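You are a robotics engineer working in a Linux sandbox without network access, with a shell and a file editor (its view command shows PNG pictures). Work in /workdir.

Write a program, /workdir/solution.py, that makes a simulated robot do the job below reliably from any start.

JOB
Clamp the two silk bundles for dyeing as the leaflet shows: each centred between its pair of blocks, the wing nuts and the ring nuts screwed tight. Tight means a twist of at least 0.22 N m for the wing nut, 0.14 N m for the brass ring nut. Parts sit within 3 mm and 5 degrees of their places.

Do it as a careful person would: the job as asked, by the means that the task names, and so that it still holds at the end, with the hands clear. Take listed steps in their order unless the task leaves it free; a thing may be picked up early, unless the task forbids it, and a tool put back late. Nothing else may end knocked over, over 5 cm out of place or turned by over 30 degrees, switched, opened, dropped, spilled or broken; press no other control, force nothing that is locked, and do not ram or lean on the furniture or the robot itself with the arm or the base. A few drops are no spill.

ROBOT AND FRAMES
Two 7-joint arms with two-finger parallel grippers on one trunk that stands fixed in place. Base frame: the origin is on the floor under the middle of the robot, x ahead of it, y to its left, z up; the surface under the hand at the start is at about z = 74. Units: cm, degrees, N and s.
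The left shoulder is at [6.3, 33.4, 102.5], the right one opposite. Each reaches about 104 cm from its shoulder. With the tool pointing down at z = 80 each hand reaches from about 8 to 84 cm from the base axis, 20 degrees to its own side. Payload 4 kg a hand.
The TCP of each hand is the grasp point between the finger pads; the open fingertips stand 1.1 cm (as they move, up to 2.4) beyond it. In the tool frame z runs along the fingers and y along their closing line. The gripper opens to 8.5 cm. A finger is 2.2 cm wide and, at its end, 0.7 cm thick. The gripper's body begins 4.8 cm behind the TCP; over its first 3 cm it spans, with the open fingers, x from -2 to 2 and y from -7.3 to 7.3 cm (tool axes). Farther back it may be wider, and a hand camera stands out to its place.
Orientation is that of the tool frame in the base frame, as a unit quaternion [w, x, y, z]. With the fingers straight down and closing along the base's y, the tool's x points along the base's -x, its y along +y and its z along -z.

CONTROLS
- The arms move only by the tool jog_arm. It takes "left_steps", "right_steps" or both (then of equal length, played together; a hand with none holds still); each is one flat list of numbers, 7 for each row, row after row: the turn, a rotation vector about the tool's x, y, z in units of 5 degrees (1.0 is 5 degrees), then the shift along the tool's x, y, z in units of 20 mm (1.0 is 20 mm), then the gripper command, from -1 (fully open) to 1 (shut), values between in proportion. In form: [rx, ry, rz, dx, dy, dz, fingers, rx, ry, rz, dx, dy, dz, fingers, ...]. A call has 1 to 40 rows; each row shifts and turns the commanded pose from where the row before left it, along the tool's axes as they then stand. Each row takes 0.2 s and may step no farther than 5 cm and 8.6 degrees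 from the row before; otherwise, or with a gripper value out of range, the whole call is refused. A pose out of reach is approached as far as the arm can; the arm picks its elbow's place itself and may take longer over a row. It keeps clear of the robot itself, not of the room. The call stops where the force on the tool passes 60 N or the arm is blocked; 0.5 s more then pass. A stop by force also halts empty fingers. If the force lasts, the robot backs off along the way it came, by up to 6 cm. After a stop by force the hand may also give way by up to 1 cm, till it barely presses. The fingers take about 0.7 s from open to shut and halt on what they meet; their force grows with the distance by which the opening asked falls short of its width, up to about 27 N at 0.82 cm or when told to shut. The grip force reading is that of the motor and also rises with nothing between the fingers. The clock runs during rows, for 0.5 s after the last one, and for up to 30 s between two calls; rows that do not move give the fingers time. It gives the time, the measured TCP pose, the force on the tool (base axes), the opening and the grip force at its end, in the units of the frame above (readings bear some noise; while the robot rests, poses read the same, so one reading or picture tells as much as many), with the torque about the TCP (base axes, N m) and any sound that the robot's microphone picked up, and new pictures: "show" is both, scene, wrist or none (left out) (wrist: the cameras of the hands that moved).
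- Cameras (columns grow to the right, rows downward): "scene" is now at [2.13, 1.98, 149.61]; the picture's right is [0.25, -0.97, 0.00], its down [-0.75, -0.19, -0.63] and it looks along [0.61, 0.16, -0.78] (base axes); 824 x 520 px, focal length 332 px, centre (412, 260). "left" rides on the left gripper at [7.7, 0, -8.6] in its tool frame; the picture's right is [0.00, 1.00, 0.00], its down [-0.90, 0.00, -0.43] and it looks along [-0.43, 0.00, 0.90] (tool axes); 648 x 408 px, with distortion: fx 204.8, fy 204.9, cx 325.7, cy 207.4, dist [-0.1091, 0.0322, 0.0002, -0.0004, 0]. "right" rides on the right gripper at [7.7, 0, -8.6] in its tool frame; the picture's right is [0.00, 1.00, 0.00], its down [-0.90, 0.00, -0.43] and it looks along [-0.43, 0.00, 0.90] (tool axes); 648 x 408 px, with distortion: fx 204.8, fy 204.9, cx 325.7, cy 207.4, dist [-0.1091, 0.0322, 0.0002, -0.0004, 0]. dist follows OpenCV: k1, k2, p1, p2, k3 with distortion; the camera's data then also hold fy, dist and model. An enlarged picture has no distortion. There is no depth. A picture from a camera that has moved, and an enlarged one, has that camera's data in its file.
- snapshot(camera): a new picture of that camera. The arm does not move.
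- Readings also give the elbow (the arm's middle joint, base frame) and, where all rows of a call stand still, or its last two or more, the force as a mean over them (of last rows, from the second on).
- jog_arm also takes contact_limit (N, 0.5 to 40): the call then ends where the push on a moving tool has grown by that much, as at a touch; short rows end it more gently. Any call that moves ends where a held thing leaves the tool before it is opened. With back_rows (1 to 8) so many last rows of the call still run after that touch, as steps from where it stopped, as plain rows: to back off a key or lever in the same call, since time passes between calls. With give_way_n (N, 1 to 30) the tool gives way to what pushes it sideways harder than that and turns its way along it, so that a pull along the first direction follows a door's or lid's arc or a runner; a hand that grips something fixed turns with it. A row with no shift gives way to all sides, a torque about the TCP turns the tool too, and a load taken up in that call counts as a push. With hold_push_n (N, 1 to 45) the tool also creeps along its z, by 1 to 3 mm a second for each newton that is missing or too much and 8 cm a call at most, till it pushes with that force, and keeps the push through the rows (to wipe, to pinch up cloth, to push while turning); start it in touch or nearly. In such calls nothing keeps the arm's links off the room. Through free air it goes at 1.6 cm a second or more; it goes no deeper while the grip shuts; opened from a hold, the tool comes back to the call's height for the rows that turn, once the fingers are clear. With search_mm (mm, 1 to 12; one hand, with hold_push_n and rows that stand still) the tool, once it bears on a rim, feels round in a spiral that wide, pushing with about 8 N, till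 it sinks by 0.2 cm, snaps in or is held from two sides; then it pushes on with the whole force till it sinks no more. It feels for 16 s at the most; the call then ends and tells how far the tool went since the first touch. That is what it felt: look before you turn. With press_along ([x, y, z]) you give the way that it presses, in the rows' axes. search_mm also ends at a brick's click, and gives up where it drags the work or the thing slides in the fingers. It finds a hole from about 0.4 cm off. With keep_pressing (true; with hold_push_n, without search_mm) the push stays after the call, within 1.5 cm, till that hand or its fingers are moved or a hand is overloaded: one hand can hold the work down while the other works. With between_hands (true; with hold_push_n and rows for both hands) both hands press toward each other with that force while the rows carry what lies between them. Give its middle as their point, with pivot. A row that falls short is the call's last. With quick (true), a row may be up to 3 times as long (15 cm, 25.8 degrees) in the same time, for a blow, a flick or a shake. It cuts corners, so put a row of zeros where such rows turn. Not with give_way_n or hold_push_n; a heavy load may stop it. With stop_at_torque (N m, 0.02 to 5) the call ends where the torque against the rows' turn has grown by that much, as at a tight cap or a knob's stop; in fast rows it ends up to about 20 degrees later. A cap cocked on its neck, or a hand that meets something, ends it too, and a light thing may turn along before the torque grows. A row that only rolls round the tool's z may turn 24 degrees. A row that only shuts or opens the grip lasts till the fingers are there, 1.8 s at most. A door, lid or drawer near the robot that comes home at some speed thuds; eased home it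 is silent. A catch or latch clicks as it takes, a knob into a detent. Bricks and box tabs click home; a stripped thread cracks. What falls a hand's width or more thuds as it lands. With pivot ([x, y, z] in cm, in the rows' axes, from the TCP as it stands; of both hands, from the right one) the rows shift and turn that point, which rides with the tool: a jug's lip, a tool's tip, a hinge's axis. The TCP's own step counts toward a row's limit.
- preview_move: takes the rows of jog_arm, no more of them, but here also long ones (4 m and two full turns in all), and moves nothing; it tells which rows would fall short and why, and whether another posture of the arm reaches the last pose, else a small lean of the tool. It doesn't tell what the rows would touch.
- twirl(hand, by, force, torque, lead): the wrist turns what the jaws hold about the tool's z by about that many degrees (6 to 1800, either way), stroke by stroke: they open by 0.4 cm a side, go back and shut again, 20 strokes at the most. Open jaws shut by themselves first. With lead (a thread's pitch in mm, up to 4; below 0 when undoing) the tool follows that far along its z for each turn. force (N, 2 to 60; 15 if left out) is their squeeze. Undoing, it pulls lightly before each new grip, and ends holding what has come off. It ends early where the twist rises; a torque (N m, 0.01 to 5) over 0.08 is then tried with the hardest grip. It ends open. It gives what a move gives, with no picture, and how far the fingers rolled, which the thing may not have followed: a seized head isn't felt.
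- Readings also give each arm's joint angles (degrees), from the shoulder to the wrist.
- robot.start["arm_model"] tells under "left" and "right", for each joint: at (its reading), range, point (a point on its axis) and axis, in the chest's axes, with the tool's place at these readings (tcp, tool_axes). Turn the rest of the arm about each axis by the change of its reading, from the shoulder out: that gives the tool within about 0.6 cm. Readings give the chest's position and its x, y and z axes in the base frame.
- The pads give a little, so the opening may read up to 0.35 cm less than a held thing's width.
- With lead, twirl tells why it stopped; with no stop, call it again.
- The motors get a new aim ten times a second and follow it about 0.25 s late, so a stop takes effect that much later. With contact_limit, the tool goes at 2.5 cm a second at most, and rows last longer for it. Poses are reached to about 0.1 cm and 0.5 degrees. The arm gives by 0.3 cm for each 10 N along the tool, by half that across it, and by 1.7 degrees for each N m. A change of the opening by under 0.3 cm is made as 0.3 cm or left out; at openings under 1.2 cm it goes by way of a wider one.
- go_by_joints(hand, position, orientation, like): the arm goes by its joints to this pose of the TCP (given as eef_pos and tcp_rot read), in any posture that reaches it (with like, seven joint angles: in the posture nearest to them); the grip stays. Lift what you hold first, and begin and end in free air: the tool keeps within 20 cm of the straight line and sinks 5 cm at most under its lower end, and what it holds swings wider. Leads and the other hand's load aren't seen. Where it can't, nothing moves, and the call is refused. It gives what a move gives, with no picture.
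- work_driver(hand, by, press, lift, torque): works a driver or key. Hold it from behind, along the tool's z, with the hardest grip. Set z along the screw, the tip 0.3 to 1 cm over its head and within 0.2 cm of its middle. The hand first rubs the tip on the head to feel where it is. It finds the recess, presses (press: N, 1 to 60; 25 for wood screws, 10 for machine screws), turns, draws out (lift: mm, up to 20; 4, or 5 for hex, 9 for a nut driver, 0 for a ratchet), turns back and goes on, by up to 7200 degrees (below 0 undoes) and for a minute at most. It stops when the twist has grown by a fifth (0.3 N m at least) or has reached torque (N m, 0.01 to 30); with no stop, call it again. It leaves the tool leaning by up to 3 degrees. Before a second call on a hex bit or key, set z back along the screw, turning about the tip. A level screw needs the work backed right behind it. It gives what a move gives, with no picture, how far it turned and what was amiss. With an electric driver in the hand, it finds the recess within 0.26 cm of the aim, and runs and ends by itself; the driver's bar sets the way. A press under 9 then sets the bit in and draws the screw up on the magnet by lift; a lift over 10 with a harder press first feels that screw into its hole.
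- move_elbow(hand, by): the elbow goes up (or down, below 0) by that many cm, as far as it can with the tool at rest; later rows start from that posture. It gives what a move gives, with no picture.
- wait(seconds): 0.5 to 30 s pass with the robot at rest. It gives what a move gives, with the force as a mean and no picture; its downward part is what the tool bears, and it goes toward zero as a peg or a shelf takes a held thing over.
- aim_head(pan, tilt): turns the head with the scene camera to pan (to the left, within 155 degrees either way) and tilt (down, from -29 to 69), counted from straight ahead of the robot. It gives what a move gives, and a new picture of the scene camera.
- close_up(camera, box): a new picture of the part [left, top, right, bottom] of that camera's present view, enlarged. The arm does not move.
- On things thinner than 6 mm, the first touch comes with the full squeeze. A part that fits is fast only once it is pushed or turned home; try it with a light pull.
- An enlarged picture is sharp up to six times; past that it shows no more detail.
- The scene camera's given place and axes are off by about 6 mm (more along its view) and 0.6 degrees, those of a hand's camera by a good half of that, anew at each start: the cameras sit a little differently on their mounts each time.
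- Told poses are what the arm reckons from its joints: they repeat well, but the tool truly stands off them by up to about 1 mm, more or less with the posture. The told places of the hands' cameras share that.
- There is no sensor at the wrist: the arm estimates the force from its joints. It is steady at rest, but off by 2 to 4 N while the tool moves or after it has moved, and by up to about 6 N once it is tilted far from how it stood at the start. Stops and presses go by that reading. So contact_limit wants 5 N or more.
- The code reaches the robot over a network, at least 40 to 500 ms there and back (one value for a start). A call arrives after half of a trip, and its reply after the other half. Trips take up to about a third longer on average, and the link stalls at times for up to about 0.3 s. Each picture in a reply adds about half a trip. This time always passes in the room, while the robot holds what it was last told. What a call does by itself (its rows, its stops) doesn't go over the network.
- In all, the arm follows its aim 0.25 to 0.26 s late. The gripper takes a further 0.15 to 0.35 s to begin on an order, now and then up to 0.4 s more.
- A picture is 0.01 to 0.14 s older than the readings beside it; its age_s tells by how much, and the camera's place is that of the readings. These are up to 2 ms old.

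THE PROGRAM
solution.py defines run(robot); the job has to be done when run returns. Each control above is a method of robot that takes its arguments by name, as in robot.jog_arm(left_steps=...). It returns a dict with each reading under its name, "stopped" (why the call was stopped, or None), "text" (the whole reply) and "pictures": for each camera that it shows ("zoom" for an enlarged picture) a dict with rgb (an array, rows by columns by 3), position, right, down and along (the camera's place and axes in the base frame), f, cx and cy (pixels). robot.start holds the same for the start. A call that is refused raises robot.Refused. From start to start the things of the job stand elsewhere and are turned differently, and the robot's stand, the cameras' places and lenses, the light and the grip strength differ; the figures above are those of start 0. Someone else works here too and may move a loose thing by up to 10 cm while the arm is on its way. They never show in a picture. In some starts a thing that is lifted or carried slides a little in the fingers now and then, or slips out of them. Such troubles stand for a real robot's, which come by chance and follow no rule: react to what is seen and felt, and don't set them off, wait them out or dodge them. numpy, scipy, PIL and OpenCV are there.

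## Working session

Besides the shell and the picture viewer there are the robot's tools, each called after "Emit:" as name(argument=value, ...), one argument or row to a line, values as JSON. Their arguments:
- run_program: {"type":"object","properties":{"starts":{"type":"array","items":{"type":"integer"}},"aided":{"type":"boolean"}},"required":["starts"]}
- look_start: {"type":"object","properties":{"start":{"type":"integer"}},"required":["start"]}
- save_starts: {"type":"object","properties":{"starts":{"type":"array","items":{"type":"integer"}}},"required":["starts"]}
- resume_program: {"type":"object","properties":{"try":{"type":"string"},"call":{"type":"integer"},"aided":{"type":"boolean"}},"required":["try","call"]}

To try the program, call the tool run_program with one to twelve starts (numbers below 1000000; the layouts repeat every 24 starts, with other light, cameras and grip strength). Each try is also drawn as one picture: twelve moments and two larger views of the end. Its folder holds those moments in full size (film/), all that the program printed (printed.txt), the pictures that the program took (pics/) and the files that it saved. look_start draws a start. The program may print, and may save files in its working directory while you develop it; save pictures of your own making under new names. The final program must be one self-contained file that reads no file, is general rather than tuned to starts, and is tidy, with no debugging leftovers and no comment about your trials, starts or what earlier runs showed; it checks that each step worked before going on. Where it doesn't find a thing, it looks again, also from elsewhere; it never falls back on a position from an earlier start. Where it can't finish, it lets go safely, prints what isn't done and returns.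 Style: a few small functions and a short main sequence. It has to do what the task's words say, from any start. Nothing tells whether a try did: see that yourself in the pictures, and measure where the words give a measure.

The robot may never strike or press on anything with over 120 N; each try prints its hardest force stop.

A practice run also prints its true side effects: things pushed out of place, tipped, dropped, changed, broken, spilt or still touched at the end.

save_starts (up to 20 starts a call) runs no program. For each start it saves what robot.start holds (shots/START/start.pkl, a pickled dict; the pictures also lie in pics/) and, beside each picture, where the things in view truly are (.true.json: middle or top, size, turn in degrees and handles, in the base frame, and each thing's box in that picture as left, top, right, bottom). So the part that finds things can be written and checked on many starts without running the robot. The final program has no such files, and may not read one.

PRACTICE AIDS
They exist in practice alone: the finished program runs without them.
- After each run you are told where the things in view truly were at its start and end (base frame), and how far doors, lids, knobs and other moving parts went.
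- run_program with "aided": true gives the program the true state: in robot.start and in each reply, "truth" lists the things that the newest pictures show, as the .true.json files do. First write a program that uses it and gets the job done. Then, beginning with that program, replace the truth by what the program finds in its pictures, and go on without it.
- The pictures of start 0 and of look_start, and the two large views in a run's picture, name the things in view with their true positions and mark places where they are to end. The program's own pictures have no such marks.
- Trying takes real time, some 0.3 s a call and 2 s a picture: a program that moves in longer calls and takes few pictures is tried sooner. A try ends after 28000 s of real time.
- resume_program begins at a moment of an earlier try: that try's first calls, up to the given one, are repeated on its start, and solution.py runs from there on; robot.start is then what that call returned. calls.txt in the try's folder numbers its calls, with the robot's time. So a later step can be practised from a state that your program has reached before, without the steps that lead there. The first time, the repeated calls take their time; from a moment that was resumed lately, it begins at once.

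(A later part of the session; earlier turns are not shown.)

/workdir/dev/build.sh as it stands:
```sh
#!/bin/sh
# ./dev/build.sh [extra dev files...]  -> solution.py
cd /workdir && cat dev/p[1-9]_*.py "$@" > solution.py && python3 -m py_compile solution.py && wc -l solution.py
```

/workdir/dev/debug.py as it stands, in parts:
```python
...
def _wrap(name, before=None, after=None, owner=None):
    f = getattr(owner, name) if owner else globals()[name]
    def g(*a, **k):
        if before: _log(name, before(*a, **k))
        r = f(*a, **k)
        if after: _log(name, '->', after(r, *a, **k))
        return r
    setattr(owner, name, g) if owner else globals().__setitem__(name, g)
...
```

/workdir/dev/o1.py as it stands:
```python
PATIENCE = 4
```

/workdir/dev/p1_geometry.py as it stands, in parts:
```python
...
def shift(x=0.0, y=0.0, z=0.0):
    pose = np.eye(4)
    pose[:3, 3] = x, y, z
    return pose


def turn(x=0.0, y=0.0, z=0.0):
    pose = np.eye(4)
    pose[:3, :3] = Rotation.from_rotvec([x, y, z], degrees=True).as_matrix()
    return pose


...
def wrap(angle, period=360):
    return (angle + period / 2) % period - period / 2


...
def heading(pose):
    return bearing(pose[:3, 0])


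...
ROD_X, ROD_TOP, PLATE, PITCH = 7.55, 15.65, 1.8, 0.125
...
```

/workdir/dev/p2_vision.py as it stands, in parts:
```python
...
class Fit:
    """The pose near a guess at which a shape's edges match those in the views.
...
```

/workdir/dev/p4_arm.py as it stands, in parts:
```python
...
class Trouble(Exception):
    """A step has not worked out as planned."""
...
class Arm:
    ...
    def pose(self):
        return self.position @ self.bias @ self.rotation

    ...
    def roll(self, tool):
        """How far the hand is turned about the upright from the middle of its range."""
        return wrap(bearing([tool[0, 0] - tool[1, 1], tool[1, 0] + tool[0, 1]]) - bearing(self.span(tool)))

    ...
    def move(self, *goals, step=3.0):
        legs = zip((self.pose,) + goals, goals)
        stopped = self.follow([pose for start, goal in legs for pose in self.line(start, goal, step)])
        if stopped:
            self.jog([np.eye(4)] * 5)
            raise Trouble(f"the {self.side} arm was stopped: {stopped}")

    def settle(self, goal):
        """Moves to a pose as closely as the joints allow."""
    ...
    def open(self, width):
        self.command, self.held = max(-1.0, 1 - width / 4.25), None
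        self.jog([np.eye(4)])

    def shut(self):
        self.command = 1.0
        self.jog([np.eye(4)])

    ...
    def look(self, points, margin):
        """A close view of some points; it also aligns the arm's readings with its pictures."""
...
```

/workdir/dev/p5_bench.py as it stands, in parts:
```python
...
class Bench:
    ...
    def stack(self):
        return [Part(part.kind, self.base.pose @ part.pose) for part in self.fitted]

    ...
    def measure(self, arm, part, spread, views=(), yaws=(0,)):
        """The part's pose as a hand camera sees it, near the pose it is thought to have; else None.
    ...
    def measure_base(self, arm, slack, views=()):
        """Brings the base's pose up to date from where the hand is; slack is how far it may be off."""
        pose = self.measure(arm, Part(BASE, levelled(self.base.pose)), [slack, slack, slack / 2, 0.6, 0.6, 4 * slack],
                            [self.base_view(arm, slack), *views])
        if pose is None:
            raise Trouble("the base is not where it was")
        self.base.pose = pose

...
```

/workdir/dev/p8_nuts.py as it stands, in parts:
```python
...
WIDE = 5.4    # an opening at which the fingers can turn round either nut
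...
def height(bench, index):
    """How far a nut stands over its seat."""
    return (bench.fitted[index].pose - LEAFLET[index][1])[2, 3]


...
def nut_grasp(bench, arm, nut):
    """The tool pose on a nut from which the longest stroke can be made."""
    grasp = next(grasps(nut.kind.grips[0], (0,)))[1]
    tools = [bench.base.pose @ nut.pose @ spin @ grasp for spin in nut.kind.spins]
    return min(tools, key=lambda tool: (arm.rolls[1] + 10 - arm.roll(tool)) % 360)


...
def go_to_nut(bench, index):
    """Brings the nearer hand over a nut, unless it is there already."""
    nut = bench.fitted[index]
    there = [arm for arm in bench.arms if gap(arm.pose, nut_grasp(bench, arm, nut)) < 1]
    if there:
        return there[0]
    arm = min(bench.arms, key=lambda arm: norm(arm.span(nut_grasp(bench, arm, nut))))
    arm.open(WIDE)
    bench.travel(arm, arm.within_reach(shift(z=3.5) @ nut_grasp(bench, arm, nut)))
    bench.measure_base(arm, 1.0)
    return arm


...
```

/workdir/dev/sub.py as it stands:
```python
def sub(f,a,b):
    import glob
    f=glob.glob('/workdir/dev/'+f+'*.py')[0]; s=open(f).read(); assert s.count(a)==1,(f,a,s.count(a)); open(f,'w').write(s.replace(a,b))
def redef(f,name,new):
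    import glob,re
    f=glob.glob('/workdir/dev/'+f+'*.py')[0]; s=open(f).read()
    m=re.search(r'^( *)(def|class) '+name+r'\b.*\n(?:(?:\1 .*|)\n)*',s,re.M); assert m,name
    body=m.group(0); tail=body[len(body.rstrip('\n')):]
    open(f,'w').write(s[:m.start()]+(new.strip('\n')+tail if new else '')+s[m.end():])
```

```bash
cd /workdir; cat dev/res.sh; cat dev/tr.py dev/l6.py; cat dev/debug.py; ls runs/051_start374 runs/044_start348 | head -40; cat runs/051_start374/printed.txt
```

```text
#!/bin/sh
# res.sh run call [extra files]
cd /workdir; r=$1; c=$2; shift; shift; echo "_RESUME = $(cat runs/$r/state_$c.txt)" > dev/o2.py; dev/build.sh dev/debug.py dev/o1.py dev/o2.py "$@"
_look0 = Arm.look
def _look(s, *a):
    v = _look0(s, *a); T = _S.get('truth') or []
    B = [t for t in T if 'base' in t['name']]
    if B:
        c = np.array(B[0]['centre'])
        on = sorted([t for t in T if t is not B[0] and norm((t['centre'] - c)[:2]) < 8.2 and t['centre'][2] > 76.9], key=lambda t: (t['centre'][2], t['centre'][1]))
        line = f"{c[:2]} y{B[0]['yaw']} t{B[0]['tilt']} | " + ' '.join(f"{t['name'][:2]}{t['centre'][2]}:" + (f"{round(10*(t['centre'][0]-c[0]))},{round(10*(t['centre'][1]-c[1]))}" if norm((t['centre'] - c)[:2]) < 3 else f"y{t['yaw']:.0f}") + (f"t{t['tilt']}" if t['tilt'] else '') for t in on if 'wash' not in t['name'])
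        if line != _S.get('line'): _log('TRUE', line)
        _S['line'] = line
    return v
Arm.look = _look
_LAST = 6


# ======== DEV ONLY ========
import os as _os, time as _time, pickle as _pickle
np.set_printoptions(precision=2, suppress=True, linewidth=200)
_S = dict(t=0.0, n=0, calls=0, t0=_time.time())
def _p6(T): return ' '.join(f'{v:.2f}' for v in T[:3, 3]) + ' r ' + ' '.join(f'{v:.1f}' for v in rotation_of(T))
_print = print
def _log(*a):
    with open('log.txt', 'a') as f: _print(f"[{_S['t']:.0f}s c{_S['calls']}]", *a, file=f)
def print(*a): _log('###', *a); _print(f"[{_S['t']:.0f}s]", str(a[-1])[:70])
class _Robot:
    def __init__(s, r): s._r = r; s.start = r.start; s.Refused = r.Refused
    def __getattr__(s, n):
        def call(**k):
            r = getattr(s._r, n)(**k); _S['calls'] += 1; _S['t'] = r.get('time_s') or _S['t']; _S['truth'] = r.get('truth') or _S.get('truth')
            if n == 'jog_arm':
                h = 'left' if 'left_steps' in k else 'right'
                if r.get('stopped') or 'stop_at_torque' in k or 'hold_push_n' in k:
                    _log('   jog', h[0], r[h + '_eef_pos'], 'F', r[h + '_force'], 'Mz', r[h + '_moment'][2], 'w', r[h + '_gripper_width'], 'j', [round(j) for j in r[h + '_joint angles']], (r.get('stopped') or '')[:110])
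                e = [l for l in r['text'].split('\n') if l and not l.startswith(('left_', 'right_', 'time_s', 'chest', 'head', 'stopped in', 'left joints', 'right joints'))]
                if e: _log('   >>', str(e)[:300])
            return r
        return call
_fit0 = Fit.__init__
def _fit(s, views, shape, guess, spread, frame=None, cover=(), tries=3):
    _fit0(s, views, shape, guess, spread, frame, cover, tries)
    if views[0].size[0] > 700 or tries < 3: return
    _S['n'] += 1; name = ([k.name for k in (BASE, RED, YELLOW, CREAM, BAR, WASHER, WING_NUT, RING_NUT) if k.shape is shape] + ['pads'])[0].split()[-1 if shape in (BASE.shape, BAR.shape, BUNDLE) else 0]
    _log(f"  fit{_S['n']} {name} s={s.support:.2f} at", s.pose[:3, 3], f'y{heading(s.pose):.1f} t{tilt(s.pose):.1f} d', _p6(inv(s.frame) @ s.pose @ inv(s.local)))
    ims = []
    for v in views:
        im = v.rgb[..., ::-1].copy(); P, D = v.edges_of(shape, s.pose, cover)
        if len(P):
            px = v.project(apply(s.pose, P))
            for p, e in zip(px[::2], v.edge_offsets(px, v.normals(s.pose, P, D), 3)[::2]):
                cv2.circle(im, tuple(int(round(q)) for q in p * 16), 12, (0, 255, 0) if abs(e) < 1 else (0, 255, 255) if abs(e) < 3.5 else (0, 0, 255), -1, cv2.LINE_AA, 4)
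        ims.append(cv2.resize(im, (648, 411)))
    cv2.imwrite(f"f{_S['n']:03d}.jpg", np.hstack(ims), [1, 88])
    _pickle.dump(dict(name=name, views=[(cv2.imencode('.jpg', v.rgb, [1, 97])[1], v.f, v.centre, v.pose, [c.astype(np.float32) for c in v.cover]) for v in views], guess=guess, spread=spread, frame=frame, cover=[c.astype(np.float32) for c in cover], pose=s.pose), open(f"f{_S['n']:03d}.pkl", 'wb'))
Fit.__init__ = _fit
def _wrap(name, before=None, after=None, owner=None):
    f = getattr(owner, name) if owner else globals()[name]
    def g(*a, **k):
        if before: _log(name, before(*a, **k))
        r = f(*a, **k)
        if after: _log(name, '->', after(r, *a, **k))
        return r
    setattr(owner, name, g) if owner else globals().__setitem__(name, g)
_wrap('take', lambda b, m: f"{m.part.kind.name} {m.arm.side} at {m.part.pose[:3,3]} grasp {m.grasp[:3,3]} lean {180-tilt(m.grasp):.0f} roll {m.arm.roll(m.part.pose@m.grasp):.0f}>{m.arm.roll(m.goal@m.grasp):.0f} {'' if m.final else 'RELAY '+str(m.goal[:2,3])+f' tilt {tilt(m.part.pose):.0f}>{tilt(m.goal):.0f} hand {180-tilt(m.part.pose@m.grasp):.0f}>{180-tilt(m.goal@m.grasp):.0f} w {m.grip.width}'} real {_time.time()-_S['t0']:.0f}", lambda r, b, m: f'{r} w {m.arm.width}')
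_wrap('regrip', None, lambda r, b, a, i: f'{i} height {height(b,i):.3f} screwed {b.fitted[i].screwed:.0f} w {a.width} real {_time.time()-_S["t0"]:.0f}')
_TW = []
_screw0 = screw
def screw(b, a, i, angle, **k):
    _screw0(b, a, i, angle, **k); _TW.append(f'{a.twist:.2f}/{a.width:.2f}')
_wrap('twist_home', lambda *a: _TW.clear() or '', lambda r, *a: f'{r} ' + ' '.join(_TW))
_wrap('find', lambda b, k, near: f'{k.name} near {near}', lambda r, b, k, near: f'{b.loose[-1].kind.name if b.loose else None} {b.loose and b.loose[-1].centre} tilt {b.loose and round(tilt(b.loose[-1].pose))} missing {[k.name for k in b.missing()]} ' + str([(t['centre'], t['tilt']) for t in _S.get('truth') or [] if k.name.split()[0] in t['name'] and k.name.split()[-1] in t['name']]), Bench)
_wrap('fit_any_way_up', None, lambda r, v, k, c: f'lead {c} -> {Part(k, r).centre} tilt {tilt(r):.0f}')
_wrap('recover', lambda b: _dump(b))
_wrap('take_stock', None, lambda r, b: [(p.kind.name[:6], *np.round(p.pose[:3, 3], 1).tolist(), round(heading(p.pose))) for p in b.loose], Bench)
_wrap('measure', None, lambda r, b, a, p, *x: None if r is None else 'base' if p.kind is BASE else 'in base ' + _p6(inv(b.base.pose) @ r), Bench)
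_KINDS = {k.name: k for k in (BASE, RED, YELLOW, CREAM, PINK, BAR, WASHER, WING_NUT, RING_NUT, WASHER_RAIL)}
def _dump(b):
    pk = lambda L: [(p.kind.name, p.pose.tolist(), float(p.screwed)) for p in L]
    d = dict(head=b.head_correction.tolist(), mat=b.mat.tolist(), base=b.base.pose.tolist(), loose=pk(b.loose), rails=pk(b.rails), fitted=pk(b.fitted), step=_S.get('step'),
             arms=[(a.bias.tolist(), a.correction.tolist(), float(a.command), a.parked) for a in b.arms])
    open(f"state_{_S['calls']}.txt", 'w').write(repr(d)); return f'STATE n={len(b.fitted)}'
_wrap('plan', lambda b, *a: _dump(b))
_wrap('tighten', lambda b, *a, **k: _dump(b))
_wrap('touch', None, lambda r, a, t: _p6(inv(t) @ a.pose) + f' z {r:.3f}')
_binit = Bench.__init__
def _bi(b, robot):
    if _RESUME and 'left_tcp_rot' not in robot.start: robot.start = robot.wait(seconds=0.5)
    _binit(b, robot); _S['bench'] = b
    if _RESUME:
        for h in 'left', 'right': robot.start.setdefault('pictures', {})[h] = robot.snapshot(camera=h)['pictures'][h]
        d = _RESUME; up = lambda L: [Part(_KINDS[k], np.array(p), *r) for k, p, *r in L]
        b.head_correction, b.mat, b.base = np.array(d['head']), np.array(d['mat']), Part(BASE, np.array(d['base']))
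        b.loose, b.rails, b.fitted = up(d['loose']), up(d['rails']), up(d['fitted'])
        for a, (bias, c, cmd, parked) in zip(b.arms, d['arms']): a.bias, a.correction, a.command, a.parked = np.array(bias), np.array(c), cmd, parked
Bench.__init__ = _bi
def _stepper(i, f):
    def g(*a): _S['step'] = i; return f(*a)
    return g
STEPS = [(s[0], _stepper(i, s[1]), *s[2:]) for i, s in enumerate(STEPS)]
_RESUME, _LAST, _AFTER = None, 99, None
_run = run
def run(robot):
    global STEPS
    STEPS = STEPS[_RESUME['step'] if _RESUME else 0:_LAST]
    _run(_Robot(robot))
    if _AFTER: _AFTER(_S['bench'])
    print(f"END real {round(_time.time() - _S['t0'])}")
runs/044_start348:
calls.txt
film
film.png
pics
printed.txt
solution.py
state_560.txt

runs/051_start374:
calls.txt
film
film.png
pics
printed.txt
solution.py
Trouble: the fingers have not closed on the wing nut
Trouble: the fingers have not closed on the wing nut
Trouble: the fingers have not closed on the wing nut
Trouble: the fingers have not closed on the wing nut
Trouble: the fingers have not closed on the wing nut
Trouble: the fingers have not closed on the wing nut
Not done: tightening the wing nuts; putting on the first ring nut; tightening the first ring nut; putting on the second ring nut; tightening the second ring nut
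```

```bash
cd /workdir; tail -60 runs/050_start348/log.txt | cut -c1-220; ls dev
```

```text
[1326s c113]   fit27 wing s=0.34 at [64.79 -5.87 87.16] y-113.1 t0.2 d -0.00 0.00 0.04 r -0.0 -0.0 0.4
[1326s c113]   fit28 wing s=0.27 at [64.79 -5.87 87.14] y-102.2 t0.2 d -0.00 0.00 0.02 r 0.0 0.0 -3.7
[1326s c113]   fit29 wing s=0.24 at [64.79 -5.87 87.15] y-97.0 t0.2 d -0.00 0.00 0.03 r -0.0 0.0 -13.5
[1326s c113]   fit30 wing s=0.17 at [64.79 -5.87 87.17] y-75.7 t0.2 d -0.00 0.01 0.04 r -0.0 -0.0 -7.2
[1326s c113] measure -> in base -7.55 0.00 12.15 r 0.0 0.0 156.9
[1334s c116] regrip -> 10 height 0.088 screwed 1648 w 1.6 real 589
[1334s c116] twist_home 
[1353s c129] twist_home -> False -0.02/1.60 -0.10/1.60 -0.01/1.60 -0.01/1.60 0.06/1.60 0.13/1.60 0.07/1.60 0.02/1.57 -0.05/1.47 0.08/1.47 0.25/1.47 0.18/1.47 0.33/1.47
[1360s c132] TRUE [64.7  1.6] y-90.0 t0 | cr78.6:0,-1 re80.0:0,-1 cl81.1:0,-1 pi83.5:0,1 ye84.9:0,0 cl86.0:0,0 wi87.9:y141 wi87.9:y-101
[1360s c133]   fit31 base s=0.36 at [64.76  1.59 74.93] y90.1 t0.0 d -0.05 0.04 -0.07 r -0.0 -0.0 0.1
[1360s c133] measure -> base
[1360s c133]   fit32 wing s=0.19 at [64.76 -5.97 87.  ] y109.6 t0.0 d 0.00 0.01 -0.03 r 0.0 -0.0 7.2
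[1360s c133]   fit33 wing s=0.25 at [64.75 -5.97 87.  ] y129.8 t0.0 d 0.00 0.01 -0.02 r -0.0 -0.0 12.4
[1360s c133]   fit34 wing s=0.34 at [64.76 -5.97 87.  ] y141.5 t0.0 d -0.00 0.00 -0.02 r 0.0 -0.0 9.2
[1360s c133]   fit35 wing s=0.34 at [64.76 -5.97 87.  ] y141.6 t0.0 d -0.00 0.00 -0.02 r -0.0 -0.0 -5.8
[1360s c133]   fit36 wing s=0.19 at [64.75 -5.97 87.  ] y157.0 t0.0 d -0.00 0.01 -0.02 r 0.0 -0.0 -5.4
[1360s c133] measure -> in base -7.55 0.00 12.08 r 0.0 -0.0 51.4
[1369s c136] regrip -> 10 height 0.019 screwed 1778 w 1.6 real 732
[1369s c136] twist_home 
[1376s c141] twist_home -> False 0.05/1.57 -0.03/1.54 0.17/1.47 0.31/1.47 0.30/1.54
[1389s c146] tighten STATE n=12
[1403s c152] TRUE [64.7  1.5] y-90.0 t0 | cr78.6:0,0 re80.0:0,0 cl81.1:0,0 pi83.6:0,2 ye85.0:0,1 cl86.1:0,1 wi87.9:y117 wi87.9:y-101
[1403s c152]   fit37 base s=0.56 at [64.69  1.67 74.97] y90.1 t0.1 d 0.06 0.08 0.04 r -0.1 0.1 0.0
[1403s c152] measure -> base
[1413s c155]   fit38 base s=0.53 at [64.69  1.57 74.96] y89.9 t0.1 d -0.04 -0.10 -0.01 r -0.0 0.1 -0.2
[1413s c155] measure -> base
[1420s c158]    jog r [59.57, -4.81, 79.07] F [-1.4, -0.5, 17.1] Mz -0.33 w 0.0 j [67, 60, 50, 121, 23, -40, -62] 
[1422s c161] TRUE [64.7  1.6] y-90.0 t0 | cr78.6:0,-1 re80.0:0,-1 cl81.1:0,-1 pi83.5:0,1 ye84.9:0,0 cl86.0:0,0 wi87.9:y117 wi87.9:y-101
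[1422s c162]   fit39 base s=0.46 at [64.64  1.66 74.96] y89.8 t0.1 d 0.08 0.06 0.00 r -0.1 -0.0 -0.0
[1422s c162] measure -> base
[1422s c162]   fit40 wing s=0.30 at [64.66  9.2  87.06] y-104.3 t0.1 d -0.00 -0.00 0.01 r -0.0 -0.0 12.7
[1422s c162]   fit41 wing s=0.39 at [64.66  9.2  87.06] y-101.3 t0.1 d -0.00 -0.00 0.01 r -0.0 -0.0 0.7
[1422s c162]   fit42 wing s=0.39 at [64.66  9.2  87.06] y-101.2 t0.1 d -0.00 -0.01 0.01 r -0.0 0.0 -14.3
[1422s c162]   fit43 wing s=0.26 at [64.65  9.2  87.06] y-84.4 t0.1 d -0.00 -0.00 0.01 r -0.0 0.0 -12.4
[1422s c162]   fit44 wing s=0.16 at [64.65  9.2  87.06] y-60.3 t0.1 d -0.00 -0.00 0.01 r -0.0 -0.0 -3.3
[1422s c162] measure -> in base 7.55 -0.01 12.09 r 0.0 0.0 168.9
[1431s c165] regrip -> 11 height 0.035 screwed 1815 w 1.6 real 878
[1431s c165] twist_home 
[1442s c173] twist_home -> True 0.21/1.57 0.05/1.47 0.63/1.54 0.68/1.54 0.72/1.54 0.70/1.57 0.99/1.57 1.20/1.60
[1454s c178] tighten STATE n=12
[1466s c184] TRUE [64.7  1.6] y-90.0 t0 | cr78.6:0,-1 re80.0:0,-1 cl81.1:0,-1 pi83.6:0,1 ye85.0:0,0 cl86.1:0,0 wi87.9:y117 wi87.9:y-152
[1466s c184]   fit45 base s=0.56 at [64.76  1.61 74.93] y90.0 t0.1 d -0.06 -0.12 -0.04 r -0.1 0.1 0.2
[1466s c184] measure -> base
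[1476s c187]   fit46 base s=0.53 at [64.58  1.67 74.92] y90.2 t0.3 d -0.19 0.01 -0.01 r 0.2 0.3 0.2
[1476s c187] measure -> base
[1483s c190]    jog l [59.52, 7.81, 79.08] F [3.3, 3.3, 16.1] Mz -0.39 w 0.0 j [55, 53, 34, 123, 8, -36, -38] 
[1486s c193] TRUE [64.7  1.6] y-90.0 t0 | cr78.6:0,-1 re80.0:0,-1 cl81.1:0,-1 pi83.5:0,1 ye84.9:0,0 cl86.0:0,0 wi87.9:y117 wi87.9:y-152
[1486s c194]   fit47 base s=0.38 at [64.78  1.65 74.95] y90.0 t0.1 d -0.03 -0.20 0.03 r -0.1 -0.1 -0.2
[1486s c194] measure -> base
[1486s c194]   fit48 wing s=0.22 at [64.75 -5.92 87.02] y89.5 t0.1 d -0.00 0.01 0.02 r -0.0 -0.0 12.1
[1486s c194]   fit49 wing s=0.23 at [64.75 -5.92 87.03] y94.3 t0.1 d -0.00 0.01 0.02 r -0.0 0.0 1.9
[1486s c194]   fit50 wing s=0.34 at [64.75 -5.92 87.02] y117.3 t0.1 d -0.00 0.01 0.02 r -0.0 0.0 10.0
[1486s c194]   fit51 wing s=0.34 at [64.75 -5.92 87.02] y117.4 t0.1 d -0.00 0.01 0.02 r -0.0 0.0 -5.0
[1486s c194]   fit52 wing s=0.20 at [64.75 -5.92 87.03] y132.3 t0.1 d -0.00 0.01 0.02 r 0.0 -0.0 -5.1
[1486s c194] measure -> in base -7.55 0.01 12.08 r -0.0 0.0 27.4
[1497s c199] regrip -> 10 height 0.024 screwed 1828 w 1.6 real 1035
[1497s c199] twist_home 
[1507s c206] twist_home -> True -0.06/1.57 0.06/1.47 0.57/1.54 0.81/1.57 0.79/1.57 0.95/1.60 0.92/1.60
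[1527s c215] ### The clamp is built and tight.
[1527s c215] ### END real 1097
bak1
bak2
bak3
bak4
bak5
build.sh
debug.py
e1.py
e10.py
e11.py
e12.py
e13.py
e14.py
e2.py
e3.py
e4.py
e5.py
e6.py
e7.py
e8.py
e9.py
ev.sh
l6.py
lay.py
lg.sh
lib0.py
m1.py
mont.py
o1.py
o2.py
p1_geometry.py
p2_vision.py
p3_search.py
p4_arm.py
p5_bench.py
p6_plan.py
p7_carry.py
p8_nuts.py
p9_job.py
peek.py
raw.py
res.sh
solution_044.py
solution_051.py
sub.py
t1.py
t10.py
t11.py
t12.py
t13.py
t14.py
t15.py
t16.py
t2.py
t20.py
t21.py
t3.py
t4.py
t5.py
t6.py
t7.py
t8.py
t9.py
tr.py
tr2.py
tw.py
x3.py
x4.py
x5.py
```

```bash
cd /workdir; grep -n -A3 "^def wrap\|^def heading\|^def bearing" dev/p1*.py; grep -n -A12 "^def grasps" dev/p6*.py; grep -n "wrap(" dev/p[1-9]*.py
```

```text
43:def wrap(angle, period=360):
44-    return (angle + period / 2) % period - period / 2
45-
46-
47:def bearing(vector):
48-    return np.degrees(np.arctan2(vector[1], vector[0]))
49-
50-
51:def heading(pose):
52-    return bearing(pose[:3, 0])
53-
54-
39:def grasps(grip, leans):
40-    """Tool poses in a part's frame, with their costs."""
41-    for offset, lean in itertools.product(grip.offsets, leans):
42-        side = grip.corner * np.clip(lean / 15, -1, 1)
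43-        height = grip.tips + (1.1 - abs(side)) * abs(np.sin(np.radians(lean)))
44-        tool = pointing_down((offset, 0, height), grip.yaw, lean) @ shift(side, 0, -fingertip(grip.width))
45-        yield abs(offset) * 0.7 + abs(lean) / 8, tool
46-
47-
48-def plan_move(bench, part, goal, final, relief):
49-    """The best way to carry a part to a goal, with its cost. Nuts go on upright and in their proper grip."""
50-    kind, moves = part.kind, []
51-    strict = final and kind in NUTS
dev/p1_geometry.py:43:def wrap(angle, period=360):
dev/p3_search.py:31:            return shift(*centre, middle[2]) @ turn(z=wrap(angle + 90 * (sides[0] > sides[1]), 180))
dev/p4_arm.py:83:        return wrap(bearing([tool[0, 0] - tool[1, 1], tool[1, 0] + tool[0, 1]]) - bearing(self.span(tool)))
```

```bash
cd /workdir; python3 - <<'E'
exec(open('/workdir/dev/sub.py').read())
redef('p8','regrip','''
def lookout(bench, arm, nut):
    """The tool pose just over a nut, turned as far as needed for the camera to see the plate past the bars."""
    tool = shift(z=0.3) @ nut_grasp(bench, arm, nut)
    off_axis, room = heading(tool) - heading(bench.base.pose), arm.rolls[1] + 10 - arm.roll(tool)
    angles = [angle for angle in range(-60, 60, 5) if angle <= room and abs(wrap(off_axis + angle, 180)) > 25]
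    return tool @ turn(z=-min(angles, key=abs))


def measure_nut(bench, arm, index):
    """Brings a nut's pose up to date; well down its rod, its turns tell its height better than the eye does."""
    nut, view = bench.fitted[index], arm.look(bench.stack[index].corners, 1.5)
    bench.measure_base(arm, 0.5, [view])
    seen = bench.measure(arm, bench.stack[index], [0.002, 0.15, 0.3, 0, 0, 10], [view], range(-15, 46, 15))
    if seen is None:
        if nut.screwed < 270:
            bench.fitted.remove(nut)
        raise Trouble(f"the {nut.kind.name} is not to be seen on its rod")
    seen = inv(bench.base.pose) @ seen
    counted = nut.pose[2, 3] + PITCH * wrap(heading(seen) - heading(nut.pose), 180) / 360
    by_eye = 1.0 if height(bench, index) > 0.35 else 0.3
    nut.pose = shift(nut.pose[0, 3], 0, counted + by_eye * (seen[2, 3] - counted)) @ turn(z=heading(seen))


def regrip(bench, arm, index):
    """Opens, turns back, measures the nut on its rod and grips it again. A nut that feels too wide stands crosswise."""
    nut = bench.fitted[index]
    arm.open(WIDE)
    arm.move(lookout(bench, arm, nut), step=1.0)
    measure_nut(bench, arm, index)
    arm.settle(nut_grasp(bench, arm, nut))
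    arm.shut()
    excess = arm.width - nut.kind.grips[0].width
    if excess > 1:
        nut.pose = nut.pose @ turn(z=90)
    if abs(excess) > 0.3:
        raise Trouble(f"the fingers have not closed on the {nut.kind.name}")
''')
sub('p8','shift(z=3.5) @ nut_grasp(bench, arm, nut)','shift(z=3.2) @ lookout(bench, arm, nut)')
E
cat > dev/x6.py <<'E'
Fit.__init__ = _fit0
_t1 = tighten
_n = [0]
def tighten(b, i, *a, **k):
    _n[0] += 1
    if _n[0] == 2:
        b.fitted[i].pose = b.fitted[i].pose @ turn(z=90)
    return _t1(b, i, *a, **k)
_wrap('lookout', None, lambda r, b, a, n: f'off {wrap(heading(r)-heading(b.base.pose),180):.0f} nut {wrap(heading(b.base.pose@n.pose)-heading(r),180):.0f} roll {a.roll(r):.0f}')
E
cat dev/o1.py; dev/res.sh 044_start348 560 dev/tr.py dev/l6.py dev/x6.py
```

```text
PATIENCE = 4
1804 solution.py
```

Emit:
resume_program(
  try="044_start348",
  call=560,
  aided=true,
)

```text
start 348: the program ran to its end; ended at 1593 s after 263 calls; force stops 0; side effects: none; picture: runs/052_start348/film.png
truly, at the start (base frame, cm): clamp base middle [64.5, 1.5, 82.7], turned -90.0 degrees; red round block middle [77.5, -16.0, 75.4], turned 90.0 degrees; red round block middle [68.0, -26.0, 75.4], turned 90.0 degrees; cream silk bundle middle [58.9, 17.9, 75.8], turned 98.0 degrees; clamp bar middle [77.5, 24.0, 75.5], turned 90.0 degrees; yellow square block middle [78.4, -24.5, 75.4], turned -123.0 degrees; yellow square block middle [68.0, -16.0, 75.4], turned 90.0 degrees; pink silk bundle middle [57.5, 30.2, 75.8], turned 88.0 degrees; clamp bar middle [68.0, 24.0, 75.5], turned 90.0 degrees; steel washer middle [77.5, 5.5, 75.8], turned 90.0 degrees; steel washer middle [77.5, -2.5, 75.8], turned 90.0 degrees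; wing nut middle [62.4, -13.8, 75.8], turned 99.0 degrees; brass ring nut middle [61.1, -23.7, 77.0], turned -65.0 degrees; wing nut middle [55.5, -15.5, 75.8], turned 90.0 degrees; brass ring nut middle [56.3, -23.7, 77.0], turned 36.0 degrees; blue work board middle [67.0, 1.5, 74.8], turned -90.0 degrees
truly, at the end (base frame, cm): clamp base middle [64.6, 1.5, 82.7], turned -90.0 degrees; red round block middle [64.7, 1.4, 80.0], turned 90.0 degrees; cream silk bundle middle [64.6, 1.5, 78.6], turned 89.0 degrees; clamp bar middle [64.6, 1.6, 86.1], turned 90.0 degrees; yellow square block middle [64.6, 1.5, 85.0], turned 0.0 degrees; pink silk bundle middle [64.6, 1.6, 83.6], turned 89.0 degrees; clamp bar middle [64.6, 1.5, 81.1], turned 90.0 degrees; steel washer middle [64.5, -6.0, 86.8], turned 45.0 degrees; steel washer middle [64.6, 9.1, 86.8], turned 179.0 degrees; wing nut middle [64.6, 9.0, 87.9], turned -167.0 degrees; brass ring nut middle [61.1, -23.7, 77.0], turned -65.0 degrees; wing nut middle [64.6, -6.0, 87.9], turned 103.0 degrees; brass ring nut middle [56.3, -23.7, 77.0], turned 36.0 degrees; blue tie-dyed t-shirt middle [67.2, -55.4, 77.2], its own corners (two of the hem, then the upper outer ends) [[75.1, -54.9, 74.1], [67.9, -55.9, 74.1], [62.2, -45.6, 74.1], [72.7, -63.1, 74.1]], the middle of its top edge [58.8, -53.2, 74.5], 20% lying open
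[1262s] the fingers have not closed on the wing nut
[1593s] The clamp is built and tight.
[1593s] END real 2949
```

```bash
cd /workdir; uptime; grep -v "measure ->\|twist_home $" runs/052_start348/log.txt | cut -c1-200
```

```text
 01:24:36 up 21:27,  0 users,  load average: 0.02, 0.03, 0.00
[0s c2] tighten STATE n=12
[1115s c3] lookout -> off 34 nut 0 roll 99
[1127s c8] TRUE [64.6  1.6] y-90.0 t0 | re77.2:1,-1 cr78.6:0,-1 re80.0:1,-1 cl81.1:0,-1 ye82.2:0,0 pi83.6:0,1 ye85.0:1,0 cl86.1:1,0 wi87.9:y48 wi88.0:y125
[1143s c14]    jog l [59.49, 7.91, 79.06] F [6.0, 1.2, 14.8] Mz -0.39 w 0.0 j [62, 57, 44, 124, 18, -39, -53] 
[1144s c15] lookout -> off 34 nut 0 roll 100
[1156s c24] regrip -> 10 height 0.126 screwed 1408 w 1.6 real 2295
[1182s c43] twist_home -> False -0.06/1.60 0.00/1.60 -0.06/1.60 0.01/1.60 -0.09/1.60 0.03/1.60 0.03/1.60 0.03/1.60 0.15/1.60 0.10/1.60 0.03/1.60 -0.04/1.60 0.02/1.60 0.01/1.60 -0.02/1.60 -0.04/1.60 -0
[1184s c44] lookout -> off 25 nut -0 roll 90
[1189s c46] TRUE [64.6  1.6] y-90.0 t0 | re77.2:1,-1 cr78.6:0,-1 re80.0:1,-1 cl81.1:1,-1 ye82.2:0,0 pi83.6:1,1 ye85.0:1,0 cl86.1:1,0 wi87.9:y-64 wi87.9:y48
[1198s c52] regrip -> 10 height 0.060 screwed 1598 w 1.6 real 2393
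[1204s c56] twist_home -> False -0.09/1.60 -0.10/1.60 -0.10/1.60 -0.05/1.60
[1215s c61] tighten STATE n=12
[1217s c62] lookout -> off 47 nut 0 roll -20
[1227s c67] TRUE [64.7  1.6] y-90.0 t0 | re77.2:0,-1 cr78.6:-1,-1 re80.0:0,-1 cl81.1:0,-1 ye82.2:0,0 pi83.6:0,1 ye85.0:0,0 cl86.1:0,0 wi87.9:y-104 wi87.9:y48
[1243s c73]    jog r [59.5, -4.7, 79.08] F [-2.4, 1.3, 17.1] Mz -0.34 w 0.0 j [68, 60, 50, 121, 24, -40, -62] 
[1244s c74] lookout -> off 47 nut 0 roll -20
[1262s c83] ### Trouble: the fingers have not closed on the wing nut
[1262s c83] recover STATE n=12
[1286s c99] tighten STATE n=12
[1291s c100] lookout -> off -41 nut 0 roll 72
[1311s c109]    jog r [59.46, -4.71, 79.09] F [0.9, 2.1, 15.4] Mz -0.43 w 0.0 j [67, 60, 49, 122, 22, -40, -61] 
[1312s c110] lookout -> off -41 nut 0 roll 72
[1319s c115] regrip -> 11 height 0.071 screwed 1665 w 1.6 real 2535
[1337s c128] twist_home -> False -0.09/1.60 0.04/1.60 -0.04/1.60 0.13/1.60 -0.01/1.60 0.06/1.60 0.03/1.60 0.04/1.60 0.19/1.60 0.07/1.60 0.18/1.60 0.14/1.60 0.18/1.60
[1349s c133] tighten STATE n=12
[1351s c134] lookout -> off -30 nut 15 roll 35
[1362s c139] TRUE [64.7  1.6] y-90.0 t0 | re77.2:0,-1 cr78.6:-1,-1 re80.0:0,-1 cl81.1:0,-1 ye82.2:-1,0 pi83.6:-1,1 ye85.0:0,0 cl86.1:0,0 wi87.9:y-104 wi87.9:y-81
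[1378s c145]    jog l [59.46, 7.81, 79.09] F [4.8, 2.6, 15.3] Mz -0.41 w 0.0 j [64, 58, 47, 124, 21, -39, -57] 
[1379s c146] lookout -> off -30 nut 15 roll 36
[1388s c151] regrip -> 10 height 0.055 screwed 1638 w 1.6 real 2633
[1407s c165] twist_home -> False 0.04/1.60 -0.04/1.60 0.06/1.60 -0.10/1.60 -0.11/1.60 0.02/1.60 -0.04/1.60 0.02/1.60 0.07/1.60 -0.03/1.57 -0.01/1.47 0.09/1.47 -0.01/1.47 0.18/1.47
[1409s c166] lookout -> off 26 nut 0 roll 91
[1414s c168] TRUE [64.6  1.6] y-90.0 t0 | re77.2:1,-1 cr78.6:0,-1 re80.0:1,-1 cl81.1:0,-1 ye82.2:0,0 pi83.6:0,1 ye84.9:0,0 cl86.0:1,0 wi87.9:y139 wi87.9:y-81
[1423s c173] regrip -> 10 height 0.014 screwed 1778 w 1.6 real 2712
[1427s c176] twist_home -> False 0.03/1.57 0.00/1.54 0.15/1.47
[1438s c181] tighten STATE n=12
[1440s c182] lookout -> off 28 nut -20 roll -39
[1451s c187] TRUE [64.6  1.6] y-90.0 t0 | re77.2:1,-1 cr78.6:0,-1 re80.0:1,-1 cl81.1:0,-1 ye82.2:0,0 pi83.6:0,1 ye85.0:0,0 cl86.1:1,0 wi87.9:y134 wi87.9:y-81
[1467s c193]    jog r [59.51, -4.77, 79.1] F [0.5, 2.0, 15.9] Mz -0.35 w 0.0 j [67, 60, 50, 121, 24, -39, -62] 
[1468s c194] lookout -> off 28 nut -20 roll -39
[1469s c196] TRUE [64.6  1.6] y-90.0 t0 | re77.2:1,-1 cr78.6:0,-1 re80.0:1,-1 cl81.1:0,-1 ye82.2:0,0 pi83.5:0,1 ye84.9:0,0 cl86.0:1,0 wi87.9:y134 wi87.9:y-81
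[1476s c200] regrip -> 11 height 0.030 screwed 1795 w 1.6 real 2773
[1486s c206] twist_home -> False 0.27/1.57 0.04/1.54 0.31/1.47 0.53/1.54 0.30/1.54 0.54/1.54
[1488s c207] lookout -> off -50 nut 0 roll 63
[1493s c209] TRUE [64.7  1.5] y-90.0 t0 | re77.2:0,0 cr78.6:-1,0 re80.0:0,0 cl81.1:-1,0 ye82.2:-1,1 pi83.5:-1,2 ye84.9:-1,1 cl86.0:0,1 wi87.9:y134 wi87.9:y-117
[1503s c215] regrip -> 11 height 0.021 screwed 1855 w 1.6 real 2830
[1514s c223] twist_home -> True 0.14/1.57 0.01/1.47 0.44/1.54 0.62/1.54 0.71/1.54 0.87/1.57 0.92/1.57 1.19/1.60
[1526s c228] tighten STATE n=12
[1528s c229] lookout -> off 30 nut -10 roll 95
[1538s c234] TRUE [64.7  1.6] y-90.0 t0 | re77.2:0,-1 cr78.6:-1,-1 re80.0:0,-1 cl81.1:-1,-1 ye82.2:-1,0 pi83.6:-1,1 ye85.0:-1,0 cl86.1:0,0 wi87.9:y134 wi87.9:y-167
[1555s c240]    jog l [59.56, 7.82, 79.07] F [4.2, 4.4, 16.0] Mz -0.52 w 0.0 j [59, 55, 40, 123, 14, -38, -46] 
[1556s c241] lookout -> off 30 nut -10 roll 95
[1558s c243] TRUE [64.7  1.5] y-90.0 t0 | re77.2:0,0 cr78.6:-1,0 re80.0:0,0 cl81.1:-1,0 ye82.2:-1,1 pi83.5:-1,2 ye84.9:-1,1 cl86.0:0,1 wi87.9:y134 wi87.9:y-167
[1566s c248] regrip -> 10 height 0.013 screwed 1808 w 1.6 real 2913
[1574s c254] twist_home -> True -0.14/1.57 -0.07/1.47 0.63/1.54 0.51/1.54 0.78/1.57 0.85/1.57
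[1593s c263] ### The clamp is built and tight.
[1593s c263] ### END real 2949
```

```bash
cd /workdir; dev/build.sh; mkdir -p dev/bak6; cp dev/p[1-9]_*.py dev/bak6/; cp solution.py dev/solution_053.py; md5sum solution.py; awk 'length>120' solution.py | wc -l; grep -n "truth\|open(\"\|open('\|_log\|DEV" solution.py | head
```

```text
1687 solution.py
dae14f8d017d7beb6ac53081cf44e942  solution.py
0
```

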